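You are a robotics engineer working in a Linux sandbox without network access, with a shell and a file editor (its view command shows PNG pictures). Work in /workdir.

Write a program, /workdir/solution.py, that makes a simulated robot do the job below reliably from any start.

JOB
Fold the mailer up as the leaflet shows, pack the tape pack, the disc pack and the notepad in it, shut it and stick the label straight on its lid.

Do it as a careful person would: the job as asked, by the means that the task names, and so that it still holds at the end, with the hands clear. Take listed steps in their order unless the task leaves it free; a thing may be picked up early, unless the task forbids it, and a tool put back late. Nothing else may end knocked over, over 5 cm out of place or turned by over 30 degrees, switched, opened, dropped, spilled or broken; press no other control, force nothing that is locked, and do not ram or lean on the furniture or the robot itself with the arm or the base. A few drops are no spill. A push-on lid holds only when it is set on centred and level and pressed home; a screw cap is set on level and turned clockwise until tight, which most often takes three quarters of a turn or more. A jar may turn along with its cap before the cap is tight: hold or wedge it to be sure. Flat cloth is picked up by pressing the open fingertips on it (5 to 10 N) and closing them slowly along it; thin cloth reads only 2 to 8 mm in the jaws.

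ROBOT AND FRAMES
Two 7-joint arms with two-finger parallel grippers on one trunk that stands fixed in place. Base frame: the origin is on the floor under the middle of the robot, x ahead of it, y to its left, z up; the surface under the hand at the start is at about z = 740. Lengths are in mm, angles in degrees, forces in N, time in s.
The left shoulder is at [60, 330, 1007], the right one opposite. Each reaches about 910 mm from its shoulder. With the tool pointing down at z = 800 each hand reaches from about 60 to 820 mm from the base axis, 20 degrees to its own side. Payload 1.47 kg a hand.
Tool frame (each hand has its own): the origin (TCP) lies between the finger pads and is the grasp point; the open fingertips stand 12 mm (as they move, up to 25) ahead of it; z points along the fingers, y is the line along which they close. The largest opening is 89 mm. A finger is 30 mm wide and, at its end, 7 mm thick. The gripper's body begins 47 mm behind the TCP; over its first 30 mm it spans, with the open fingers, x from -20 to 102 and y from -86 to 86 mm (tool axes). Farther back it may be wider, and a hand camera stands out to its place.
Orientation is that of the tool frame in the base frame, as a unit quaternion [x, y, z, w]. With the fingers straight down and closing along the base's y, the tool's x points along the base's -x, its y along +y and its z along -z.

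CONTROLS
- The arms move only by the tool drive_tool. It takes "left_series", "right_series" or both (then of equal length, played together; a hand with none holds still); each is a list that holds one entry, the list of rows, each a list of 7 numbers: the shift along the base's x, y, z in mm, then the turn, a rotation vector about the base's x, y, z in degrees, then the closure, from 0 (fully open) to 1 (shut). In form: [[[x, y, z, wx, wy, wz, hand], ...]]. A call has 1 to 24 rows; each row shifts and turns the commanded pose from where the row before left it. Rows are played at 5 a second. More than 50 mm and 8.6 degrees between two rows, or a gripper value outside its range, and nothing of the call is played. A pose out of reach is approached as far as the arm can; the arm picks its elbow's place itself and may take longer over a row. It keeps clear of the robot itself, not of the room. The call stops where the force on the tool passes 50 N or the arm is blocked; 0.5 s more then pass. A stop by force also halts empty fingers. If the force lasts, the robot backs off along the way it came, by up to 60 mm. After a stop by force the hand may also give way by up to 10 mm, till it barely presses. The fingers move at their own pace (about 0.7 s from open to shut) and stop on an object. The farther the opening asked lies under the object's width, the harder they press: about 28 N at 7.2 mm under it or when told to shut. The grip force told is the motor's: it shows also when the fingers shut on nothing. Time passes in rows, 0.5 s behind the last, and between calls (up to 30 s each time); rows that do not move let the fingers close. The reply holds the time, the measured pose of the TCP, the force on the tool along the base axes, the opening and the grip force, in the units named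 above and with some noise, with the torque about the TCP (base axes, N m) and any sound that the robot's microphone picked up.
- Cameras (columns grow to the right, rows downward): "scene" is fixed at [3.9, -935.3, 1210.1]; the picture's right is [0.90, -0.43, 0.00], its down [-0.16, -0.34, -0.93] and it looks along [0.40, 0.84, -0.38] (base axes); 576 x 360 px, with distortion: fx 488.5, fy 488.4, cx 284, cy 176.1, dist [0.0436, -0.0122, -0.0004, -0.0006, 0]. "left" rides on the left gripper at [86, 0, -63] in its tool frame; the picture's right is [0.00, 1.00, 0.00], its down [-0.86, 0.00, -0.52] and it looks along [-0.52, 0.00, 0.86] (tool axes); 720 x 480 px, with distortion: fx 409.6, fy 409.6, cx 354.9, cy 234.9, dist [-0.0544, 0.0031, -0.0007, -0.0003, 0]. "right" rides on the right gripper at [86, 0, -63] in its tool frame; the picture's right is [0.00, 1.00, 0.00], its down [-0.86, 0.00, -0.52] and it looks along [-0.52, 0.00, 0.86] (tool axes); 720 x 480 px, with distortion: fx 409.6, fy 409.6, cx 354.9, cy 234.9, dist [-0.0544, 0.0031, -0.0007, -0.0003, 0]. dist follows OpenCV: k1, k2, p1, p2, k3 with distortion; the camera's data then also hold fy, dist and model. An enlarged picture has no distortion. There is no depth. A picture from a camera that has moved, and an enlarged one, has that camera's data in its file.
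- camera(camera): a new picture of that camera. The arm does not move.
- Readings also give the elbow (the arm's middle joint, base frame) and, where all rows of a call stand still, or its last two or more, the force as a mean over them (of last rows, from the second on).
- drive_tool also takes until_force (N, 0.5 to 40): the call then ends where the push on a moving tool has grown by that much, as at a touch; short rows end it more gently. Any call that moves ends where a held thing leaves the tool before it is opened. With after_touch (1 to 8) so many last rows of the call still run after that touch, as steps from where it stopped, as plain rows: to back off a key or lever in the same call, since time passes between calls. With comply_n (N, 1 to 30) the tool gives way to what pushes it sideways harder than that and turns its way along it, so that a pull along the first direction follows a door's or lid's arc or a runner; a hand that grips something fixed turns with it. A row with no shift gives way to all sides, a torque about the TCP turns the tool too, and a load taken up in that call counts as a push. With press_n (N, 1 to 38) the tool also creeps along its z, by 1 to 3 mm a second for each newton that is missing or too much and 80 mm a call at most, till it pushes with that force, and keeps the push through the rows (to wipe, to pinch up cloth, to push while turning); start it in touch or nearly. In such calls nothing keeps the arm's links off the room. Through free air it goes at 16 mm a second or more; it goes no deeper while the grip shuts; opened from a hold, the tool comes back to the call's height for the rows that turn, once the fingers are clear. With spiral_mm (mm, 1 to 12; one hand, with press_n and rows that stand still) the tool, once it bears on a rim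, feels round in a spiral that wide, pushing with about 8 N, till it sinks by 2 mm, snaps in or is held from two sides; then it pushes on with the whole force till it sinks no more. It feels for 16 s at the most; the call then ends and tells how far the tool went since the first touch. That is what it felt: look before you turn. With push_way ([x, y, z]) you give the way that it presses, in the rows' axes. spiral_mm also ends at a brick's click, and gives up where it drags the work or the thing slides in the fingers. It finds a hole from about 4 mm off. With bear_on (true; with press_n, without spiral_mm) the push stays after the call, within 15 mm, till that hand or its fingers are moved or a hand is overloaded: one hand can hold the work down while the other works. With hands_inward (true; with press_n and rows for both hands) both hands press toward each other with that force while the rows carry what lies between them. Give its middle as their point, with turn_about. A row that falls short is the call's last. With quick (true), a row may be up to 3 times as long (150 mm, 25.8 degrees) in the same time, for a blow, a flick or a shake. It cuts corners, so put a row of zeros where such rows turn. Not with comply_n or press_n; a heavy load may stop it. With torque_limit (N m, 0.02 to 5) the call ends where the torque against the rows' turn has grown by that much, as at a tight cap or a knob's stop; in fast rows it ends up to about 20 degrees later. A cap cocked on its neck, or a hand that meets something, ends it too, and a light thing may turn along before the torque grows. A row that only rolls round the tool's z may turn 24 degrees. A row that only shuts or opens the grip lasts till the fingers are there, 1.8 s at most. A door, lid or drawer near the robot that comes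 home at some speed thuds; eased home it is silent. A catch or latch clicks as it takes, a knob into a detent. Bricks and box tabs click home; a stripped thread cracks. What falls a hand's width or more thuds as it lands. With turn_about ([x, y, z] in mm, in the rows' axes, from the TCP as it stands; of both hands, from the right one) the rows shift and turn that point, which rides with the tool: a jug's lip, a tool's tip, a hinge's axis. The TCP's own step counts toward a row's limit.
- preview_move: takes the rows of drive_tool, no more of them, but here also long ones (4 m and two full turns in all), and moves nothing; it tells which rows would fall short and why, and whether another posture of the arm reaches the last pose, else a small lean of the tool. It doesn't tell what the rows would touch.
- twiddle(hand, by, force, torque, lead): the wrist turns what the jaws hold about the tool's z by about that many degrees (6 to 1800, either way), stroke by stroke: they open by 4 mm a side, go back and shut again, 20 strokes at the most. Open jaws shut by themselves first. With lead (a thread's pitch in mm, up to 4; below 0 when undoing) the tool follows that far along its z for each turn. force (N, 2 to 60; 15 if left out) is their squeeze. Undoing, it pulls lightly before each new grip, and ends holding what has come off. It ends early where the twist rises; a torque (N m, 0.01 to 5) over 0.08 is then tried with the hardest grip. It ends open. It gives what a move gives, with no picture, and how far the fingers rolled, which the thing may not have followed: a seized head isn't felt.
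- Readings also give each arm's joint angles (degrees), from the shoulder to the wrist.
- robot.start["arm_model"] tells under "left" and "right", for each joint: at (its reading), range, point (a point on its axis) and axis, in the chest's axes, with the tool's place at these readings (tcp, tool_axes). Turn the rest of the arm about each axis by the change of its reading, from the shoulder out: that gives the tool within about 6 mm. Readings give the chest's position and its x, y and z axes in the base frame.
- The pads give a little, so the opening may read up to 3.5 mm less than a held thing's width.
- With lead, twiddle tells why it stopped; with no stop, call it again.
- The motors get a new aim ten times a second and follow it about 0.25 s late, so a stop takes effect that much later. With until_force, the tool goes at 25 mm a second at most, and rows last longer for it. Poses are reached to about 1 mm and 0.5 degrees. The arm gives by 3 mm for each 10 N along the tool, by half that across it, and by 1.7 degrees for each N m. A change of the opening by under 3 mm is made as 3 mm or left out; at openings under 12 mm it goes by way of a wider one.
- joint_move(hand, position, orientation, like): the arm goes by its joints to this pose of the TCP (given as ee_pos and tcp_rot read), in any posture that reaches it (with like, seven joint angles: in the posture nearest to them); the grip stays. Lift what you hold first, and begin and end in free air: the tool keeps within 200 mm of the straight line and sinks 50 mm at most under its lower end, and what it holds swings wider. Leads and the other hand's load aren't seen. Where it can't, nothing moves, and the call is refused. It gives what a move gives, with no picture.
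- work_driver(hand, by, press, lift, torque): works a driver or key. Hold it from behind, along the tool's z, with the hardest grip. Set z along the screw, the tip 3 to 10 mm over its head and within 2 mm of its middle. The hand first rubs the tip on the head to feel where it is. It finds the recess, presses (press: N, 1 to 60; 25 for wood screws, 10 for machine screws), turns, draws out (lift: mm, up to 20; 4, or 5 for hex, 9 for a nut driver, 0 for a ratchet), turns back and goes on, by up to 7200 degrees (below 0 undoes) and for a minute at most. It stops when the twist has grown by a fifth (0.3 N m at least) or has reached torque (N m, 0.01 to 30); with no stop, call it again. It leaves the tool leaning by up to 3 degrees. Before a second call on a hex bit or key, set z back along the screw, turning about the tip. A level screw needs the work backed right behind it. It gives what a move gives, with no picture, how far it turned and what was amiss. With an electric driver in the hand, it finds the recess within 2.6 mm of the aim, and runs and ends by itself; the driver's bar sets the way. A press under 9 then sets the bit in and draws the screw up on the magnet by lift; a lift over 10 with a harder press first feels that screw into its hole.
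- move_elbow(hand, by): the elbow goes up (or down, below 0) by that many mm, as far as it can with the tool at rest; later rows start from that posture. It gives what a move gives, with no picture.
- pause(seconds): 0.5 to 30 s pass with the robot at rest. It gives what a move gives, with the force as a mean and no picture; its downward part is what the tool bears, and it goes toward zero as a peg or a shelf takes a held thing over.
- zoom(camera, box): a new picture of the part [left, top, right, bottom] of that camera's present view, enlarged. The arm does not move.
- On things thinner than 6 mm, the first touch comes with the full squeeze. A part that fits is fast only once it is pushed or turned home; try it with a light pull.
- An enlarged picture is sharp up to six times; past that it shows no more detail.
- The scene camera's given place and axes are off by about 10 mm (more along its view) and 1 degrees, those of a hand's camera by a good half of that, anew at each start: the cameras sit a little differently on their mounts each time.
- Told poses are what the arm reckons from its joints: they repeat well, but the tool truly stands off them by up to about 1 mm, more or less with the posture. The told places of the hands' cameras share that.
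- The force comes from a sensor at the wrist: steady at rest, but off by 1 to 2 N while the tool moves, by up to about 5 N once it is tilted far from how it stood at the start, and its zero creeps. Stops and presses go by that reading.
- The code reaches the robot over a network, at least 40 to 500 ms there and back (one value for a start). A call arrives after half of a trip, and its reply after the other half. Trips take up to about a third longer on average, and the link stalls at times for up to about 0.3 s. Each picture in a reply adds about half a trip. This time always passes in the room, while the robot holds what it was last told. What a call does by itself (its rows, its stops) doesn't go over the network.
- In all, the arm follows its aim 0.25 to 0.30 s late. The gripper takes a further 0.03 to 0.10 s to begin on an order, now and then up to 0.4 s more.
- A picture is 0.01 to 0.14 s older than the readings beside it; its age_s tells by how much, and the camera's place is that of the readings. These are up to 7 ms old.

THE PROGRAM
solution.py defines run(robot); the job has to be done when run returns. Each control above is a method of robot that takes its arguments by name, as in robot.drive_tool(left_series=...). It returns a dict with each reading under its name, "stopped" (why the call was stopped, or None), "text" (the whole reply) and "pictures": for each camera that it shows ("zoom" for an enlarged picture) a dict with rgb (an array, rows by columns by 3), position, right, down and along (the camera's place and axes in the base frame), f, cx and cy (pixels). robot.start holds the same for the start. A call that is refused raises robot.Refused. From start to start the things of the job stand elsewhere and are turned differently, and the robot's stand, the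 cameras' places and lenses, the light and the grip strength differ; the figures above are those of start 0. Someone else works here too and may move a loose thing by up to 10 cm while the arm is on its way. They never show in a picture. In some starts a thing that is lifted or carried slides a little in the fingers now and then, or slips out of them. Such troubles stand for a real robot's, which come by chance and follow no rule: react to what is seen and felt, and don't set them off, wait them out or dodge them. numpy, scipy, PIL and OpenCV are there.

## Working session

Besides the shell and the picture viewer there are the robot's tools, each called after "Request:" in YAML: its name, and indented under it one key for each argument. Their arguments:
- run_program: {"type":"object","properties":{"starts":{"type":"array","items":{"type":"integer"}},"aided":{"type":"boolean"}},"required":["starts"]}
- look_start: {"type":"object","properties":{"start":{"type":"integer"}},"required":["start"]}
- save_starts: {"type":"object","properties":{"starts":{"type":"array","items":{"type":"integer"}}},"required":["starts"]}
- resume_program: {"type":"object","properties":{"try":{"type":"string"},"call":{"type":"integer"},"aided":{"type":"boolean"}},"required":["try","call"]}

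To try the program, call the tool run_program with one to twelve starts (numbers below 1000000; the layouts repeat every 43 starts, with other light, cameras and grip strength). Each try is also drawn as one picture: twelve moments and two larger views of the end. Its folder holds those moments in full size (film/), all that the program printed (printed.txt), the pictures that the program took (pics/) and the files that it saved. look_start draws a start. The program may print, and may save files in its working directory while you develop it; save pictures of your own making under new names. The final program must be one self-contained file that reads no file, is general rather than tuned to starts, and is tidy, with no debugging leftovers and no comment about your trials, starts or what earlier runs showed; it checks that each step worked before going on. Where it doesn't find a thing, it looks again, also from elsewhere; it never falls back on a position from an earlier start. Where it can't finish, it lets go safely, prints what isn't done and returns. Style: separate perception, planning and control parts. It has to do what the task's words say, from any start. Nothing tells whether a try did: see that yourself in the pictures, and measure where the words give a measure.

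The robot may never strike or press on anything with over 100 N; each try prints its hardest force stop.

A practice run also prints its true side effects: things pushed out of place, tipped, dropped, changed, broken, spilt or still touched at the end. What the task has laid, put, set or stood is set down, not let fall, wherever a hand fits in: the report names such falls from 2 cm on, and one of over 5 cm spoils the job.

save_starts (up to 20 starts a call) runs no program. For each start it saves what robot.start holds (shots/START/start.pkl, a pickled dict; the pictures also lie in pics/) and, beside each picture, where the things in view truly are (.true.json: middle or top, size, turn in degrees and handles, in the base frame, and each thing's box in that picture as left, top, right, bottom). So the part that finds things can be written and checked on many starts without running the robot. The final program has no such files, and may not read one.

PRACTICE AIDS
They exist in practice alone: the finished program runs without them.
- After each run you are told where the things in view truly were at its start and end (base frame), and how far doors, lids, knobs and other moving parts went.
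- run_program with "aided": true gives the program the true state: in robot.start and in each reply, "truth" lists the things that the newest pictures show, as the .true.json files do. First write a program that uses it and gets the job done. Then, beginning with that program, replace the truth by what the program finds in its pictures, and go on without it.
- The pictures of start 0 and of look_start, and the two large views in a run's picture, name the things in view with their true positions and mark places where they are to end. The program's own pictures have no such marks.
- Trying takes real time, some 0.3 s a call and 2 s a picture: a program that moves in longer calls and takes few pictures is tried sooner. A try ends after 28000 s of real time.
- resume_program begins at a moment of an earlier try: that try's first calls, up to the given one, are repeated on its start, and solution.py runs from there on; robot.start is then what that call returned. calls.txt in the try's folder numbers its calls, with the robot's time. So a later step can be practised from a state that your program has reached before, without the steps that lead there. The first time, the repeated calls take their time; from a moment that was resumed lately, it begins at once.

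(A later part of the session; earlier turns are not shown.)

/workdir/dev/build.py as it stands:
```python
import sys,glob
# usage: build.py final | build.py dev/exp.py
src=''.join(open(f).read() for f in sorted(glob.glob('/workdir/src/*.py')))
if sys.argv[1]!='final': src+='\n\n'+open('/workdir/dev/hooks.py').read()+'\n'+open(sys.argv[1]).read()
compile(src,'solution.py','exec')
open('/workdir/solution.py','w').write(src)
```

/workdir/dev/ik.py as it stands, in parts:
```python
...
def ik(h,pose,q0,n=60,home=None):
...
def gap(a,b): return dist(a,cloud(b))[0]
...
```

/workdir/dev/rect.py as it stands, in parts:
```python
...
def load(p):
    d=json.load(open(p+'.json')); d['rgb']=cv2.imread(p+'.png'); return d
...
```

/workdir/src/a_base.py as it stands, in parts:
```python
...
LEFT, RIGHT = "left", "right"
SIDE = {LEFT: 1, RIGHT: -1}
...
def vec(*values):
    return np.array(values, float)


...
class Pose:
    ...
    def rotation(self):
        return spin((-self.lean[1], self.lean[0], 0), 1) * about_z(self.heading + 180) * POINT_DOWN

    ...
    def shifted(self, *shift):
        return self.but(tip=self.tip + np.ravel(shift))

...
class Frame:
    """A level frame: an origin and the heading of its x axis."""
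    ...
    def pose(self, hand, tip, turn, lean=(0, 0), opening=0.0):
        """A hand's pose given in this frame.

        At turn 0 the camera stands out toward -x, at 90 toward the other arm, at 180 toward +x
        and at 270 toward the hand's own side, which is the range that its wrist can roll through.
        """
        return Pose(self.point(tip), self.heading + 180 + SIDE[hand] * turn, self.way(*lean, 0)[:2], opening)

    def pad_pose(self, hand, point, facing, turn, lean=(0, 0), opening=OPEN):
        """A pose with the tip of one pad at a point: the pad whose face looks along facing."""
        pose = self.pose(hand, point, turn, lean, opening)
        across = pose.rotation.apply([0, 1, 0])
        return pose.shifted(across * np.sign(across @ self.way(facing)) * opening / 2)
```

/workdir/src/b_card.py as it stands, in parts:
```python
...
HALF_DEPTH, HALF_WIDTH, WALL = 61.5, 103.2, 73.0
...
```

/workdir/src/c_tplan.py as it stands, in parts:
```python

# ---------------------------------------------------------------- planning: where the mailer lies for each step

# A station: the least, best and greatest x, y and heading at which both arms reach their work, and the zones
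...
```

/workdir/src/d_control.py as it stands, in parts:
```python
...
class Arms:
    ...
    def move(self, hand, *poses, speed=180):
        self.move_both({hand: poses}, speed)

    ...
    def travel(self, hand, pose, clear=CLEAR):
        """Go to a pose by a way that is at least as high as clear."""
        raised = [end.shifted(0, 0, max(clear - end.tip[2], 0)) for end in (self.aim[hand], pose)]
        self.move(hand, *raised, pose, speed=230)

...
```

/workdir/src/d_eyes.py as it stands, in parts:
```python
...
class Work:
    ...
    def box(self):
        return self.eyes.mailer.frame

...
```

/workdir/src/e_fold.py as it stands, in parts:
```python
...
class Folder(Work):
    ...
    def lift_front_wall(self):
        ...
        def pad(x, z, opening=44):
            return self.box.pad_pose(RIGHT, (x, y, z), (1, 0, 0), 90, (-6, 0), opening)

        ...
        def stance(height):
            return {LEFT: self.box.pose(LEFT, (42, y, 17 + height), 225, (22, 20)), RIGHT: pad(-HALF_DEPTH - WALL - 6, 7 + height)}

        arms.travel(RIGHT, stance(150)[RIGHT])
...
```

```bash
cd /workdir; cat dev/ik.py dev/phases.py dev/drv.py; python3 - <<'E'
import pickle,numpy as np
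d=pickle.load(open('shots/0/start.pkl','rb'))
m=d['arm_model']['left']
print(m.keys() if isinstance(m,dict) else type(m))
print(m)
E
```

```text
import sys,pickle,glob; sys.path.insert(0,'/workdir/dev')
exec(open('/workdir/src/a_base.py').read())
np.set_printoptions(precision=0,suppress=True,linewidth=200)
AM=pickle.load(open('/workdir/shots/5/start.pkl','rb'))['arm_model']
def rod(a,t):
    K=np.array([[0,-a[2],a[1]],[a[2],0,-a[0]],[-a[1],a[0],0]]); return np.eye(3)+np.sin(t)*K+(1-np.cos(t))*K@K
def fk(h,q):
    m=AM[h]; R=np.eye(3); p=np.zeros(3); ax=[];pt=[]
    for i in range(7):
        a=np.array(m['axis'][i]); a/=np.linalg.norm(a); c=np.array(m['point'][i])
        ax.append(R@a); pt.append(R@c+p)
        r=rod(a,np.radians(q[i]-m['at'][i])); p=p+R@(c-r@c); R=R@r
    return R@np.array(m['tcp'])+p+[0,0,1007],R@np.array(m['tool_axes']).T,np.array(ax),np.array(pt)+[0,0,1007]
def ik(h,pose,q0,n=60,home=None):
    q=np.array(q0,float); lo,hi=np.array(AM[h]['range']).T; tp=pose.tcp; tR=pose.rotation.as_matrix()
    for _ in range(n):
        p,R,ax,pt=fk(h,q); e=np.r_[(tp-p)/300,Rotation.from_matrix(tR@R.T).as_rotvec()]
        if np.abs(e).max()<1e-3: break
        J=np.vstack([np.cross(ax,p-pt).T/300,ax.T])
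        w=np.clip(np.minimum(q-lo,hi-q)/30,.05,1)
        d=w*(J.T@np.linalg.solve((J*w)@J.T+1e-3*np.eye(6),e))
        d*=min(1,.3/np.abs(d).max()); q=np.clip(q+np.degrees(d),lo,hi)
    p,R,ax,pt=fk(h,q)
    return q,np.linalg.norm(tp-p)+3*np.degrees(Rotation.from_matrix(tR@R.T).magnitude()),pt[3]
def follow(h,poses,q=None,start=None):
    q=np.array(AM[h]['at']) if q is None else q
    now=start or Pose(np.array(AM[h]['tcp'])+[0,0,995],180,(0,0),OPEN); out=[]
    for g in poses:
        n=int(max(np.linalg.norm(g.tip-now.tip)/40,(abs(g.heading-now.heading)+np.linalg.norm(g.lean-now.lean))/12))+1
        for k in range(n): q,e,el=ik(h,now.towards(g,(k+1)/n),q,n=25)
        now=g; out.append((q,e,el))
    return out
def boxes(w):
    r=reach(w); h=w/2; L=50+w*.405; B=[]
    for s in (1,-1):
        for x,y,z in (((-15,15),(h,h+6),(r-8,r)),((-15,15),(h,h+12.5),(r-42,r-8)),((-15,15),(h,h+22),(r-55,r-42)),((-15,15),(h,L),(-75,max(r-55,-43)))):
            B.append((x,sorted((s*y[0],s*y[1])),z))
    B+=[((-27,27),(-51,51),(-70,-43)),((-37,37),(-51,51),(-150,-70)),((-58,-35),(-20,20),(-118,-75)),((75,110),(-22,22),(-95,-58)),((30,90),(-15,15),(-125,-85)),((-42,42),(-42,42),(-290,-150))]
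    return np.array(B,float)
def cloud(p,step=8):
    P=[]
    for b in boxes(p.opening):
        g=np.stack(np.meshgrid(*[np.linspace(a,c,max(2,int((c-a)/step)+1)) for a,c in b]),-1).reshape(-1,3)
        P.append(g[((g==b[:,0])|(g==b[:,1])).any(1)])
    return p.rotation.apply(np.vstack(P))+p.tcp
def dist(p,P,skip=0):
    L=p.rotation.inv().apply(P-p.tcp); B=boxes(p.opening); B=B[B[:,2,0]<reach(p.opening)-skip]
    d=np.maximum(B[None,:,:,0]-L[:,None],L[:,None]-B[None,:,:,1])
    o=np.linalg.norm(np.maximum(d,0),axis=-1)+np.minimum(d.max(-1),0)
    i=np.unravel_index(o.argmin(),o.shape); return o.min(),P[i[0]],L[i[0]]
def gap(a,b): return dist(a,cloud(b))[0]
exec(open('/workdir/src/b_card.py').read())
def card(M,folds,only=None,skip=(),step=5):
    pl=placements(folds); out=[]
    for n,(par,c,ax,poly) in PANELS.items():
        if (only and n not in only) or n in skip: continue
        poly=np.array(poly,np.float32); lo,hi=poly.min(0),poly.max(0)
        g=np.stack(np.meshgrid(np.arange(lo[0],hi[0],step*2),np.arange(lo[1],hi[1],step*2)),-1).reshape(-1,2)
        g=[p for p in g if cv2.pointPolygonTest(poly,(float(p[0]),float(p[1])),False)>0]
        for a,b in zip(poly,np.roll(poly,1,0)): g+=list(np.linspace(a,b,int(np.linalg.norm(a-b)/step)+2))
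        g=np.c_[g,np.full(len(g),1.5)]; R,t=pl[n]; out.append(g@R.T+t)
    P=np.vstack(out); return about_z(M.heading).apply(P)+M.origin
def lay(G,z):
    h=G.pose(RIGHT,(-49,-37,1.5),205,(-87*cos(65),-87*sin(65))); k=min(z/52,1)**2
    return h.turned(h.tip,spin(G.way(-.7,.7,0),np.interp(z,(13,50),(15,0)))).shifted(G.way(11*k,8*k,z))
def phases(M):
    f=Folder(None,M); c=Closer(None,M); G=Frame(M.point(0,-20,75),M.heading); T=c.tuck_path()
    sw=lambda a:f.front_grip(RIGHT,90+a*.1).shifted(M.way(123-123*cos(a),0,123*sin(a)))
    ear=lambda h:[p for e in(1,-1) for P in [f.ear_path(h,e)] for p in [P[0].shifted(0,0,70),*P,P[4].backed(100)]]
    side=lambda h:[f.side_path(h)[0].shifted(M.way(0,SIDE[h]*40,0)),*f.side_path(h)[::3],*[f.rolling_pose(h,a) for a in(0,35,70,100,130,165)],f.side_grip(h),f.side_grip(h).backed(100)]
    return dict(
     W1={RIGHT:[f.front_grip(RIGHT),sw(50),sw(100),f.front_grip(RIGHT),f.front_grip(RIGHT,152)],LEFT:[M.pose(LEFT,(112,40,19),225,(12,32)),f.wing_grip(40,70).backed(60),*[f.wing_grip(a) for a in(40,90,120,148)],f.wing_grip(82).backed(70)]},
     W2={RIGHT:ear(RIGHT)+[f.steadying_grip(RIGHT).backed(90),f.steadying_grip(RIGHT),f.about_y(f.steadying_grip(RIGHT),61.5,24),f.wing_grip(71,70,RIGHT).backed(70),f.wing_grip(90,0,RIGHT)],LEFT:[f.steadying_grip(LEFT,84).backed(90),f.steadying_grip(LEFT)]+ear(LEFT)+side(LEFT)},
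     W3={RIGHT:side(RIGHT),LEFT:[f.side_grip(LEFT)]},
     W4={RIGHT:[c.wall_grip(RIGHT).backed(110),c.wall_grip(RIGHT),c.wing_push(RIGHT,0).backed(70),c.wing_push(RIGHT,150),T[0][0],T[0][-1],T[1][-1],T[2][-1]],
         LEFT:[M.pose(LEFT,(0,0,90),0,(-10,0)),c.flap_grip(0).backed(60),c.flap_grip(0),c.flap_grip(105),c.flap_grip(50).backed(110),c.wing_push(LEFT,0).backed(70),c.wing_push(LEFT,150),c.wall_grip(LEFT).backed(110),c.wall_grip(LEFT)]},
     W5={RIGHT:[lay(G,100),lay(G,50),lay(G,13),lay(G,13).shifted(G.way(-30,-30,7))],LEFT:[G.pose(LEFT,(8,12,12),225,(6,6))]})
"""development driver: truth, checkpoints, debug pictures"""
import glob, pickle, os, numpy as np, cv2
np.set_printoptions(precision=1,suppress=True,linewidth=220)
class Dev:
    def __init__(s,robot,offset=0):
        s.r=robot; s.start=robot.start; s.Refused=robot.Refused; s.n=offset; s.T={}; s.seen=set(); s.note(robot.start); s.k=0
    def note(s,r):
        if r.get('truth'):
            s.seen={t['name'] for t in r['truth']}
            for t in r['truth']: s.T[t['name']]=t
    def __getattr__(s,name):
        def f(**k):
            s.n+=1
            r=getattr(s.r,name)(**k); s.note(r)
            if name in('drive_tool','joint_move','pause'):
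                extra=[l for l in r['text'].split('\n') if not l.startswith(('time','left_','right_','chest','left joints','right joints')) and 'as much as was asked' not in l]
                if extra: print('   >>',s.n,' | '.join(extra)[:260],file=s.log)
            return r
        return f
SHORT={'front wall':'F','back wall':'B','lid':'Lid','tuck flap':'T'}
def angles(d):
    o=[]
    for n,t in sorted(d.T.items()):
        if 'now' in t and abs(t['now'])>.9:
            m=n[7:]; o.append(SHORT.get(m) or m[0]+''.join(w[0] for w in m.split()[1:]).upper())
            o[-1]+=('=' if n in d.seen else '?')+'%.0f'%t['now']
    return ' '.join(o)
dict_keys(['at', 'range', 'point', 'axis', 'slides', 'tcp', 'tool_axes'])
{'at': [39.64, -14.02, -13.93, 120.55, -3.5, 73.09, -152.86], 'range': [[-175.0, 175.0], [-116.0, 118.0], [-175.0, 175.0], [-3.0, 181.0], [-175.0, 175.0], [-95.0, 178.0], [-175.0, 175.0]], 'point': [[60.0, 330.0, 0.0], [60.0, 330.0, 0.0], [5.3, 375.3, 284.3], [51.5, 353.5, 296.6], [365.3, 198.0, 271.1], [365.3, 198.0, 271.1], [433.0, 163.4, 174.2]], 'axis': [[0.0, 0.0, -1.0], [0.6379, 0.7701, 0.0], [0.1866, -0.1546, -0.9702], [0.4393, 0.8965, -0.0583], [-0.8517, 0.4362, 0.2905], [0.4559, 0.89, 0.0], [-0.0004, 0.0002, 1.0]], 'slides': [False, False, False, False, False, False, False], 'tcp': [433.0, 163.3, 24.4], 'tool_axes': [[-1.0, -0.0003, -0.0004], [-0.0003, 1.0, -0.0002], [0.0004, -0.0002, -1.0]]}
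```

```bash
cd /workdir; cat src/c_sight.py
```

```text
# ---------------------------------------------------------------- perception

class View:
    """A hand camera's picture without distortion.

    mount corrects the told place of the camera: a shift in mm and a turn in degrees, in the camera's axes.
    """

    def __init__(self, picture, hand, mount, opening):
        self.hand, self.mount = hand, mount
        self.lens = np.array([[picture["f"], 0, picture["cx"]], [0, picture["fy"], picture["cy"]], [0, 0, 1]])
        self.told = np.array(picture["position"]), np.array([picture[axis] for axis in ("right", "down", "along")])
        self.rgb = cv2.undistort(picture["rgb"], self.lens, np.array(picture["dist"])).astype(np.float32)
        self.blurred = {}
        self.clear = np.ones(self.rgb.shape[:2], np.uint8)
        for side in SIDE.values():
            finger = [(x, side * y, z) for x in (-19, 19)
                      for y, z in ((opening / 2 - 2, reach(opening) + 3), (opening / 2 + 12, reach(opening) + 3),
                                   (opening / 2 - 2, -25), (opening / 2 + 24, -25))]
            seen = (np.array(finger) - CAMERA_PLACE) @ CAMERA_AXES.T @ self.lens.T
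            cv2.fillConvexPoly(self.clear, cv2.convexHull((seen[:, :2] / seen[:, 2:]).astype(np.int32)), 0)

    def camera(self, mount=None):
        """The camera's position and its axes as rows."""
        mount = self.mount if mount is None else mount
        position, axes = self.told
        return position + mount[:3] @ axes, cv2.Rodrigues(np.radians(mount[3:]))[0] @ axes

    def pixels(self, points, mount=None):
        position, axes = self.camera(mount)
        seen = (points - position) @ axes.T @ self.lens.T
        return seen[..., :2] / np.maximum(seen[..., 2:], 5)

    def points(self, pixels, height):
        """Where the lines of sight through pixels meet a level plane."""
        position, axes = self.camera()
        rays = np.c_[pixels, np.ones(len(pixels))] @ np.linalg.inv(self.lens).T @ axes
        return position + rays * ((height - position[2]) / np.minimum(rays[:, 2:], -0.05))

    def sample(self, image, pixels):
        pixels = pixels.astype(np.float32)
        return cv2.remap(image, pixels[..., 0], pixels[..., 1], cv2.INTER_LINEAR)

    def plan(self, frame, half, pitch):
        """The level plane round a frame's origin as a picture, and which of it is seen.

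        It reaches half pixels of pitch mm to each side, with x along the columns and y along the rows.
        """
        position, axes = self.camera()
        plane = np.c_[frame.way(pitch, 0, 0), frame.way(0, pitch, 0), frame.point(-half * pitch, -half * pitch, 0) - position]
        blur = round(0.4 * pitch * self.lens[0, 0] / np.linalg.norm(frame.origin - position), 1)
        if blur not in self.blurred:
            self.blurred[blur] = cv2.GaussianBlur(self.rgb, (0, 0), blur) if blur > 0.3 else self.rgb
        rgb, seen = (cv2.warpPerspective(image, self.lens @ axes @ plane, (2 * half + 1,) * 2,
                                         flags=cv2.INTER_LINEAR | cv2.WARP_INVERSE_MAP)
                     for image in (self.blurred[blur], self.clear))
        steps_x, steps_y = np.meshgrid(*[np.arange(2 * half + 1)] * 2, sparse=True)
        depth = axes[2] @ plane
        return rgb, (seen > 0) & (depth[0] * steps_x + depth[1] * steps_y + depth[2] > 0)


def tints(rgb):
    """Red against green, green against blue, and brightness. The first two change little with the light."""
    red, green, blue = np.moveaxis(rgb + 4, -1, 0)
    return np.log(red / green), np.log(green / blue), rgb.max(-1)


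def is_card(rgb):
    red, _, bright = tints(rgb)
    return (red > 0.6) & (bright > 30)


def is_table(rgb):
    """Which pixels look like the wood that fills most of a picture."""
    red, yellow, bright = tints(rgb)
    wood = (red > 0.05) & (red < 0.4) & (yellow > 0.15) & (bright > 90)
    if not wood.any():
        return wood
    paler = np.where(bright > 250, 0.13, 0.08)
    return (red < 0.6) & (yellow > np.median(yellow[wood]) - paler) & (bright > 0.72 * np.median(bright[wood]))


def largest_patch(mask):
    count, labels, stats, _ = cv2.connectedComponentsWithStats(mask.astype(np.uint8))
    return labels == 1 + np.argmax(stats[1:, cv2.CC_STAT_AREA]) if count > 1 else mask


def rim(outline, pitch=6):
    """Points along an outline, each with its neighbour 1 mm on."""
    corners = np.array(outline, float)
    points = []
    for start, end in zip(corners, np.roll(corners, -1, 0)):
        length = np.linalg.norm(end - start)
        for along in np.arange(min(pitch, length) / 2, length - 1, pitch):
            points.append([start + (end - start) * (along + ahead) / length for ahead in (0, 1)])
    return np.array(points)


def both_faces(flat):
    """Flat points on the card's underside and on its upper side, along a new first axis."""
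    flat = np.asarray(flat, float)
    return np.stack([np.concatenate([flat, np.full(flat.shape[:-1] + (1,), z)], -1) for z in (0, CARD)])


CORNERS = {name: both_faces(panel[3]) for name, panel in PANELS.items()}
RIMS = {name: both_faces(rim(panel[3])) for name, panel in PANELS.items()}


class Mailer:
    """The mailer's frame and fold angles, and how much of its outline the pictures bore out."""

    def __init__(self, frame, folds, agreement=0.0):
        self.frame, self.folds, self.agreement = frame, dict(folds), agreement

    def changed(self, change, free):
        """The mailer shifted by x and y, turned, and with the free folds bent further."""
        frame = Frame(self.frame.origin + (*change[:2], 0), self.frame.heading + change[2])
        return Mailer(frame, {**self.folds, **{name: self.folds.get(name, 0) + by for name, by in zip(free, change[3:])}})

    def placed(self, parts):
        """Points of each panel, given flat, in the base frame."""
        turn, placed = about_z(self.frame.heading).as_matrix(), placements(self.folds)
        return [points @ (turn @ placed[name][0]).T + turn @ placed[name][1] + self.frame.origin
                for name, points in parts.items()]

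    def silhouette(self, view, mount=None, scale=1.0):
        drawn = np.zeros((int(view.rgb.shape[0] * scale), int(view.rgb.shape[1] * scale)), np.uint8)
        for faces in self.placed(CORNERS):
            for face in view.pixels(faces, mount):
                cv2.fillPoly(drawn, [np.clip(((face + 0.5) * scale - 0.5) * 8, -1e5, 1e5).astype(np.int32)], 1, shift=3)
        return drawn


def match_silhouette(views, guess, free=(), headings=(0,)):
    """The mailer near a guess whose silhouette best covers the red in the pictures."""
    scale = 0.25
    shrunk = [[cv2.resize(mask.astype(np.float32), None, fx=scale, fy=scale, interpolation=cv2.INTER_AREA)
               for mask in (is_card(view.rgb) & (view.clear > 0), view.clear & (view.rgb.max(-1) > 55))]
              for view in views]

    def cover(change):
        mailer = guess.changed(change, free)
        return sum(((2 * red - known) * mailer.silhouette(view, scale=scale)).sum()
                   for view, (red, known) in zip(views, shrunk))

    def climb(change, strides):
        best = cover(change)
        for stride in strides:
            for _ in range(8):
                before = best
                for step in np.diag([1, 1, 0.4] + [0.8] * len(free)) * stride:
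                    for trial in (change + step, change - step):
                        if (score := cover(trial)) > best:
                            best, change = score, trial
                if best == before:
                    break
        return best, change

    starts = [climb(vec(0, 0, heading, *[0] * len(free)), (32, 16)) for heading in headings]
    return guess.changed(climb(max(starts, key=lambda start: start[0])[1], (8, 4, 2))[1], free)


def outline_edges(view, mailer, mount, span):
    """Look across the mailer's outline for the edge of the red, up to span pixels either way.

    Returns the rim points that could be judged (face and index), their outward normals in the picture,
    and how far along these the edge lies from the picture's origin (NaN where there is none).
    """
    pixels = view.pixels(np.concatenate(mailer.placed(RIMS), 1), mount)
    along = pixels[1, :, 1] - pixels[1, :, 0]
    length = np.linalg.norm(along, axis=1, keepdims=True)
    index = np.tile(np.flatnonzero(length > 0.35), 2)
    normal = (along[:, ::-1] * (1, -1) / np.maximum(length, 1e-6))[index]
    normal[len(index) // 2:] *= -1
    face = np.argmax((pixels[:, index, 0] * normal).sum(-1), 0)
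    place = pixels[face, index, 0]

    def across(image, offsets):
        return view.sample(image, place[:, None] + normal[:, None] * np.array(offsets)[:, None])

    drawn = mailer.silhouette(view, mount).astype(np.float32)
    keep = (across(drawn, (2.5, 4, 6)).max(1) < 0.3) & (across(drawn, (-2.5, -4)).min(1) > 0.7)
    keep &= (across(view.clear, (-6, 0, 6)).min(1) > 0) & (across(view.rgb, (-4, 4)).max(-1).min(1) > 55)
    if not keep.any():
        return face[keep], index[keep], normal[keep], np.zeros(0)
    face, index, normal, place = face[keep], index[keep], normal[keep], place[keep]
    offsets = np.arange(-span - 3, span + 4)
    profile = np.clip(tints(across(view.rgb, offsets))[0], 0.3, 0.85)
    drop = profile[:, :-6] - profile[:, 6:]
    nearest = np.argmax(drop * (1 - 0.4 * abs(offsets[3:-3]) / span), 1)
    window = np.take_along_axis(profile, nearest[:, None] + np.arange(7), 1)
    falls = np.maximum(window[:, :-1] - window[:, 1:], 0)
    offset = nearest - span + falls @ np.arange(-2.5, 3) / np.maximum(falls.sum(1), 1e-6)
    return face, index, normal, np.where(drop.max(1) > 0.3, (place * normal).sum(1) + offset, np.nan)


def fit_outline(views, guess, free=(), calibrate=()):
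    """Refine a guess of the mailer on the edges in the pictures, and with it the mounts of the named cameras.

    Returns the mailer and the mounts.
    """
    count = 3 + len(free)
    spread = vec(30, 30, 10, *[15] * len(free), *[5, 5, 5, 0.6, 0.6, 0.6] * len(calibrate))
    values = np.zeros(len(spread))

    def unpack(values):
        mounts = {view.hand: view.mount for view in views}
        mounts.update({hand: values[count + 6 * k:count + 6 * k + 6] for k, hand in enumerate(calibrate)})
        return guess.changed(values[:count], free), mounts

    def misses(values):
        mailer, mounts = unpack(values)
        points = np.concatenate(mailer.placed(RIMS), 1)[:, :, 0]
        return np.concatenate([(view.pixels(points[face, index], mounts[view.hand]) * normal).sum(1) - edge
                               for view, (face, index, normal, edge) in zip(views, edges)])

    for span in (18, 12, 8, 5, 4, 4):
        mailer, mounts = unpack(values)
        edges = [outline_edges(view, mailer, mounts[view.hand], span) for view in views]
        miss = misses(values)
        found = np.isfinite(miss)
        if found.sum() < 25:
            return guess.changed(np.zeros(count), free), mounts
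        slopes = np.stack([(misses(values + step) - miss)[found] / step.sum() for step in np.diag(spread / 100)], 1)
        change = np.zeros(len(values))
        for _ in range(6):
            weight = 0.2 / (1 + ((miss[found] + slopes @ change) / (span / 5)) ** 2)
            change = -np.linalg.solve((slopes.T * weight) @ slopes + np.diag(spread ** -2),
                                      (slopes.T * weight) @ miss[found] + values / spread ** 2)
        values = values + change
    mailer, mounts = unpack(values)
    mailer.agreement = float(np.mean(np.nan_to_num(abs(misses(values)), nan=99) < 2.5))
    return mailer, mounts


def find_blank(views):
    """The flat mailer, wherever it lies in the pictures, or None."""
    patches = [largest_patch(is_card(view.rgb)) for view in views]
    view, patch = max(zip(views, patches), key=lambda pair: pair[1].sum())
    if patch.sum() < 5000:
        return None
    middle = view.points(np.argwhere(patch)[::20, ::-1], TABLE).mean(0)
    guess = match_silhouette(views, Mailer(Frame(middle, 0), {}), headings=range(-180, 180, 30))
    blank = fit_outline(views, guess)[0]
    return blank if blank.agreement > 0.3 else None


AGAINST_GLARE = vec((1, -1, 0), (0.5, 0.5, -1), (0.25, 0.25, 0.25))


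def sketch(thing, pitch):
    """A thing's top as its print would look in a plan."""
    fine = 4 / pitch
    half = (np.array(thing.size[:2]) / 2 / pitch - 0.5).astype(int)
    x, y = np.meshgrid(*[(np.arange(8 * count + 4) - 4 * count - 1.5) / fine for count in half])
    drawn = np.full(x.shape + (3,), thing.ground, np.float32)
    for shade, *shape in thing.marks:
        if len(shape) == 3:
            drawn[np.hypot(x - shape[0], y - shape[1]) < shape[2]] = shade
        else:
            drawn[(x > shape[0]) & (x < shape[1]) & (y > shape[2]) & (y < shape[3])] = shade
    return cv2.GaussianBlur(cv2.resize(drawn, tuple(map(int, 2 * half + 1)), interpolation=cv2.INTER_AREA), (0, 0), 0.6)


def match_print(view, frame, drawn, leeway, pitch):
    """Slide a sketch round a frame's origin. Returns its best likeness, from 0 to 1, and its frame there."""
    slide, rows, columns = int(leeway / pitch), drawn.shape[0] // 2, drawn.shape[1] // 2
    half = slide + max(rows, columns)
    rgb, seen = view.plan(frame, half, pitch)
    part = np.s_[half - slide - rows:half + slide + rows + 1, half - slide - columns:half + slide + columns + 1]
    likeness = cv2.matchTemplate(cv2.transform(rgb[part], AGAINST_GLARE), cv2.transform(drawn, AGAINST_GLARE),
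                                 cv2.TM_CCOEFF_NORMED)
    inner = np.s_[half - slide:half + slide + 1, half - slide:half + slide + 1]
    box = drawn.shape[1::-1]
    spread = cv2.blur(rgb[..., 1] ** 2, box) - cv2.blur(rgb[..., 1], box) ** 2
    likeness *= ((cv2.blur(seen.astype(np.float32), box) > 0.85) & (spread > 150))[inner]
    y, x = np.unravel_index(likeness.argmax(), likeness.shape)
    return float(likeness.max()), Frame(frame.point((x - slide) * pitch, (y - slide) * pitch, 0), frame.heading)


def match_edges(view, frame, size, leeway, pitch):
    """Slide a rectangle round a frame's origin. Returns how well edges bear it out, from 0 to 1, and its frame."""
    half_x, half_y = (int(round(length / 2 / pitch)) for length in size[:2])
    slide = int(leeway / pitch)
    half = max(half_x, half_y) + slide + 3
    rgb, seen = view.plan(frame, half, pitch)
    logs = cv2.GaussianBlur(np.log(rgb + 10), (0, 0), 1)
    seen = cv2.erode(seen.astype(np.uint8), np.ones((5, 5))).astype(np.float32)
    score = 1
    for across, side, places in (((1, 0), (1, 2 * half_y + 1), ((half_x, 0), (-half_x, 0))),
                                 ((0, 1), (2 * half_x + 1, 1), ((0, half_y), (0, -half_y)))):
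        edges = np.tanh(abs(cv2.Sobel(logs, cv2.CV_32F, *across)).sum(-1) / (4 * pitch))
        strength = np.maximum(cv2.blur(edges * seen, side), 0) / np.maximum(cv2.blur(seen, side), 0.7)
        for x, y in places:
            score = score * strength[half + y - slide:half + y + slide + 1, half + x - slide:half + x + slide + 1] ** 0.25
    y, x = np.unravel_index(score.argmax(), score.shape)
    return float(score.max()), Frame(frame.point((x - slide) * pitch, (y - slide) * pitch, 0), frame.heading)


def find_thing(view, thing, near, radius):
    """Look for a thing whose top lies as high as the point near and within radius of it.

    Returns how sure the find is, from 0 to 1, and the frame of its top, with x the way that its print reads.
    """
    def best(matches):
        return max(matches, key=lambda match: match[0])

    def turns(frame, widest, step):
        return [Frame(frame.origin, frame.heading + turn) for turn in steps(-widest, widest, step)]

    rough, fine = sketch(thing, 3), sketch(thing, 1.5)
    matches = [match_print(view, frame, rough, radius, 3) for frame in turns(Frame(near, 0), 175, 10)]
    finds, tried = [], []
    for _, frame in sorted(matches, key=lambda match: -match[0]):
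        if len(tried) < 4 and all(np.linalg.norm(frame.point(30, 0, 0) - other) > 30 for other in tried):
            tried.append(frame.point(30, 0, 0))
            frame = best(match_print(view, turned, fine, 8, 1.5) for turned in turns(frame, 16, 2))[1]
            frame = best(match_edges(view, turned, thing.size, 4, 1) for turned in turns(frame, 6, 1.5))[1]
            edges, frame = best(match_edges(view, turned, thing.size, 1.5, 0.5) for turned in turns(frame, 1.5, 0.5))
            finds.append((match_print(view, frame, fine, 1.5, 1.5)[0] * min(edges / 0.45, 1), frame))
    return best(finds)


def taken_places(views, frame, half, pitch):
    """A plan of the table, true where the pictures show something other than its bare top or the mailer."""
    seen = bare = 0
    for view in views:
        rgb, shown = view.plan(frame, half, pitch)
        seen, bare = seen + shown, bare + (shown & (is_table(rgb) | is_card(rgb)))
    closed = cv2.morphologyEx((bare < 0.35 * seen).astype(np.uint8), cv2.MORPH_CLOSE, np.ones((3, 3)))
    return cv2.morphologyEx(closed, cv2.MORPH_OPEN, np.ones((5, 5))) > 0
```

```bash
cd /workdir; cat dev/truth.py
cat > dev/t1.py <<'E'
exec(open('/workdir/dev/ik.py').read())
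import json
def stretch(hand,pose):
    z=pose.rotation.apply([0,0,1]); d=pose.tcp-247*z-vec(60,SIDE[hand]*330,1007); a=d@z
    return np.hypot(a,np.linalg.norm(d-a*z)-76)
L=[]
for n in range(43):
    T=json.load(open(glob.glob(f'/workdir/shots/{n}/**/*scene*.true.json',recursive=True)[0]))
    T=T if isinstance(T,list) else T.get('things',T)
    m=[t for t in T if t['name']=='mailer'][0]
    L.append(Frame((m['centre'][0],m['centre'][1],740),m['yaw']+90))
for tip,turn,lean in (((42,-28),225,(22,20)),((42,-28),225,(10,35)),((42,-10),225,(10,30)),((42,-28),270,(0,40)),((42,0),270,(5,30)),((42,-28),270,(12,28))):
    s=[[stretch(LEFT,M.pose(LEFT,(*tip,h),turn,lean)) for M in L] for h in (10,67,167)]
    M=Frame((450,-100,740),0)
    a=M.pose(LEFT,(*tip,10),turn,lean)
    g=[gap(a,b) for b in (M.pad_pose(RIGHT,(-140,-28,3),(1,0,0),90,(-6,0),44),M.pad_pose(RIGHT,(-108,-28,59),(1,0,0),90,(-6,0),44),M.pad_pose(RIGHT,(-88,-28,25),(1,0,0),90,(-6,0),70),M.pose(RIGHT,(-61.5,-28,48),90,opening=14))]
    print(tip,turn,lean,[np.sort(x)[-4:] for x in s],np.array(g))
print(np.array([[*M.origin[:2],M.heading] for M in L]).T)
E
python3 dev/t1.py
```

```text
import json,numpy as np
def truth(s):
    T={}
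    for c in ['scene','left','right']:
        for t in json.load(open(f'/workdir/shots/{s}/pics/000_{c}.true.json'))['things']: T[t['name']]=t
    return T
def corners(t,size=None):
    size=size or t['size']; a=np.radians(t['yaw']);u=np.array([np.cos(a),np.sin(a)])*size[0]/2;v=np.array([-np.sin(a),np.cos(a)])*size[1]/2;c=np.array(t['centre'][:2])
    return np.array([c+u+v,c+u-v,c-u-v,c-u+v])
(42, -28) 225 (22, 20) [array([656., 670., 678., 709.]), array([659., 672., 679., 711.]), array([675., 688., 692., 727.])] [77. 53. 15. 34.]
(42, -28) 225 (10, 35) [array([592., 599., 609., 653.]), array([593., 597., 609., 653.]), array([606., 607., 622., 665.])] [68. 38. 11. 19.]
(42, -10) 225 (10, 30) [array([593., 599., 610., 653.]), array([594., 599., 611., 655.]), array([610., 611., 625., 669.])] [74. 44. 17. 25.]
(42, -28) 270 (0, 40) [array([551., 556., 566., 610.]), array([549., 552., 564., 609.]), array([559., 560., 574., 619.])] [49. 29.  6. 11.]
(42, 0) 270 (5, 30) [array([570., 575., 587., 631.]), array([572., 575., 588., 632.]), array([587., 588., 603., 646.])] [61. 39. 16. 20.]
(42, -28) 270 (12, 28) [array([604., 619., 620., 661.]), array([605., 620., 621., 663.]), array([620., 632., 636., 677.])] [61. 37. -3. 15.]
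[[ 384.  487.  331.  389.  543.  486.  386.  559.  474.  345.  461.  356.  359.  348.  440.  517.  349.  518.  511.  509.  407.  462.  567.  470.  395.  398.  346.  374.  394.  351.  459.  484.
   436.  424.  400.  449.  461.  367.  388.  363.  375.  407.  408.]
 [ -91. -132. -155. -164.  -29. -121.  -85.  -56. -205.  -67. -155.  -39.  -32. -174. -104. -209.  -86.  -71.  -35.  -59. -138.  -11.  -62.  -27.  -53.  -43. -105.  -43.  -74. -157. -111.  -40.
   -67.  -73.  -21.  -31.    4. -143.  -76.    7.  -20.  -55. -129.]
 [ -33.  -12.  -10.   30.  -21.   -3.  -13.    8.  -10.   -9.   -4.  -26.   20.    5.  -44.   22.   24.  -30.  -13.  -21.   28.   28.  -32.   29.   10.  -17.  -10.    7.  -29.   32.    8.    2.
    24.  -38.   11.   36.   -7.    7.   32.    2.   -5.    2.  -12.]]
```

```bash
cd /workdir; python3 - <<'E'
import re
def sub(f,a,b,n=1):
    s=open(f).read(); assert s.count(a)>=1,(f,a); open(f,'w').write(s.replace(a,b) if n==0 else s.replace(a,b,n))
sub('src/c_tplan.py','''# ---------------------------------------------------------------- planning: where the mailer lies for each step
''','''# ---------------------------------------------------------------- planning: what an arm reaches

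def shoulder(hand):
    return vec(60, SIDE[hand] * 330, 1007)


def in_reach(hand, pose):
    """Whether the wrist is near enough to the shoulder to leave the elbow bent."""
    along = pose.rotation.apply([0, 0, 1])
    flange = pose.tcp - 247 * along - shoulder(hand)
    return np.hypot(flange @ along, np.linalg.norm(np.cross(flange, along)) - 76) < 638


def raised(hand, pose, height):
    """A pose lifted to a height, and drawn toward the shoulder if it would be out of reach there."""
    if pose.tip[2] >= height:
        return pose
    pose = pose.shifted(0, 0, height - pose.tip[2])
    while not in_reach(hand, pose):
        pose = pose.shifted((shoulder(hand) - pose.tip) * (0.02, 0.02, 0))
    return pose


# ---------------------------------------------------------------- planning: where the mailer lies for each step
''')
sub('src/d_control.py','''        raised = [end.shifted(0, 0, max(clear - end.tip[2], 0)) for end in (self.aim[hand], pose)]
        self.move(hand, *raised, pose, speed=230)''','''        self.move(hand, raised(hand, self.aim[hand], clear), raised(hand, pose, clear), pose, speed=230)''')
sub('src/e_fold.py','''            return {LEFT: self.box.pose(LEFT, (42, y, 17 + height), 225, (22, 20)), RIGHT: pad(-HALF_DEPTH - WALL - 6, 7 + height)}
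''','''            holders = [self.box.pose(LEFT, (42, y, 17), 225, (22 - aside, 20 + 2 * aside)) for aside in range(16)]
            holder = next((pose for pose in holders if in_reach(LEFT, pose)), holders[-1])
            return {LEFT: holder.shifted(0, 0, min(height, 50)), RIGHT: pad(-HALF_DEPTH - WALL - 6, 7 + height)}
''')
E
cat > dev/sub.py <<'E'
def sub(f,a,b,n=1):
    f='/workdir/'+f; s=open(f).read(); assert s.count(a)>=1,(f,a); open(f,'w').write(s.replace(a,b) if n==0 else s.replace(a,b,n))
E
cat dev/exp.py; python3 dev/build.py dev/exp.py
```

```text
def run(robot): X(robot,truth=True).go()
```

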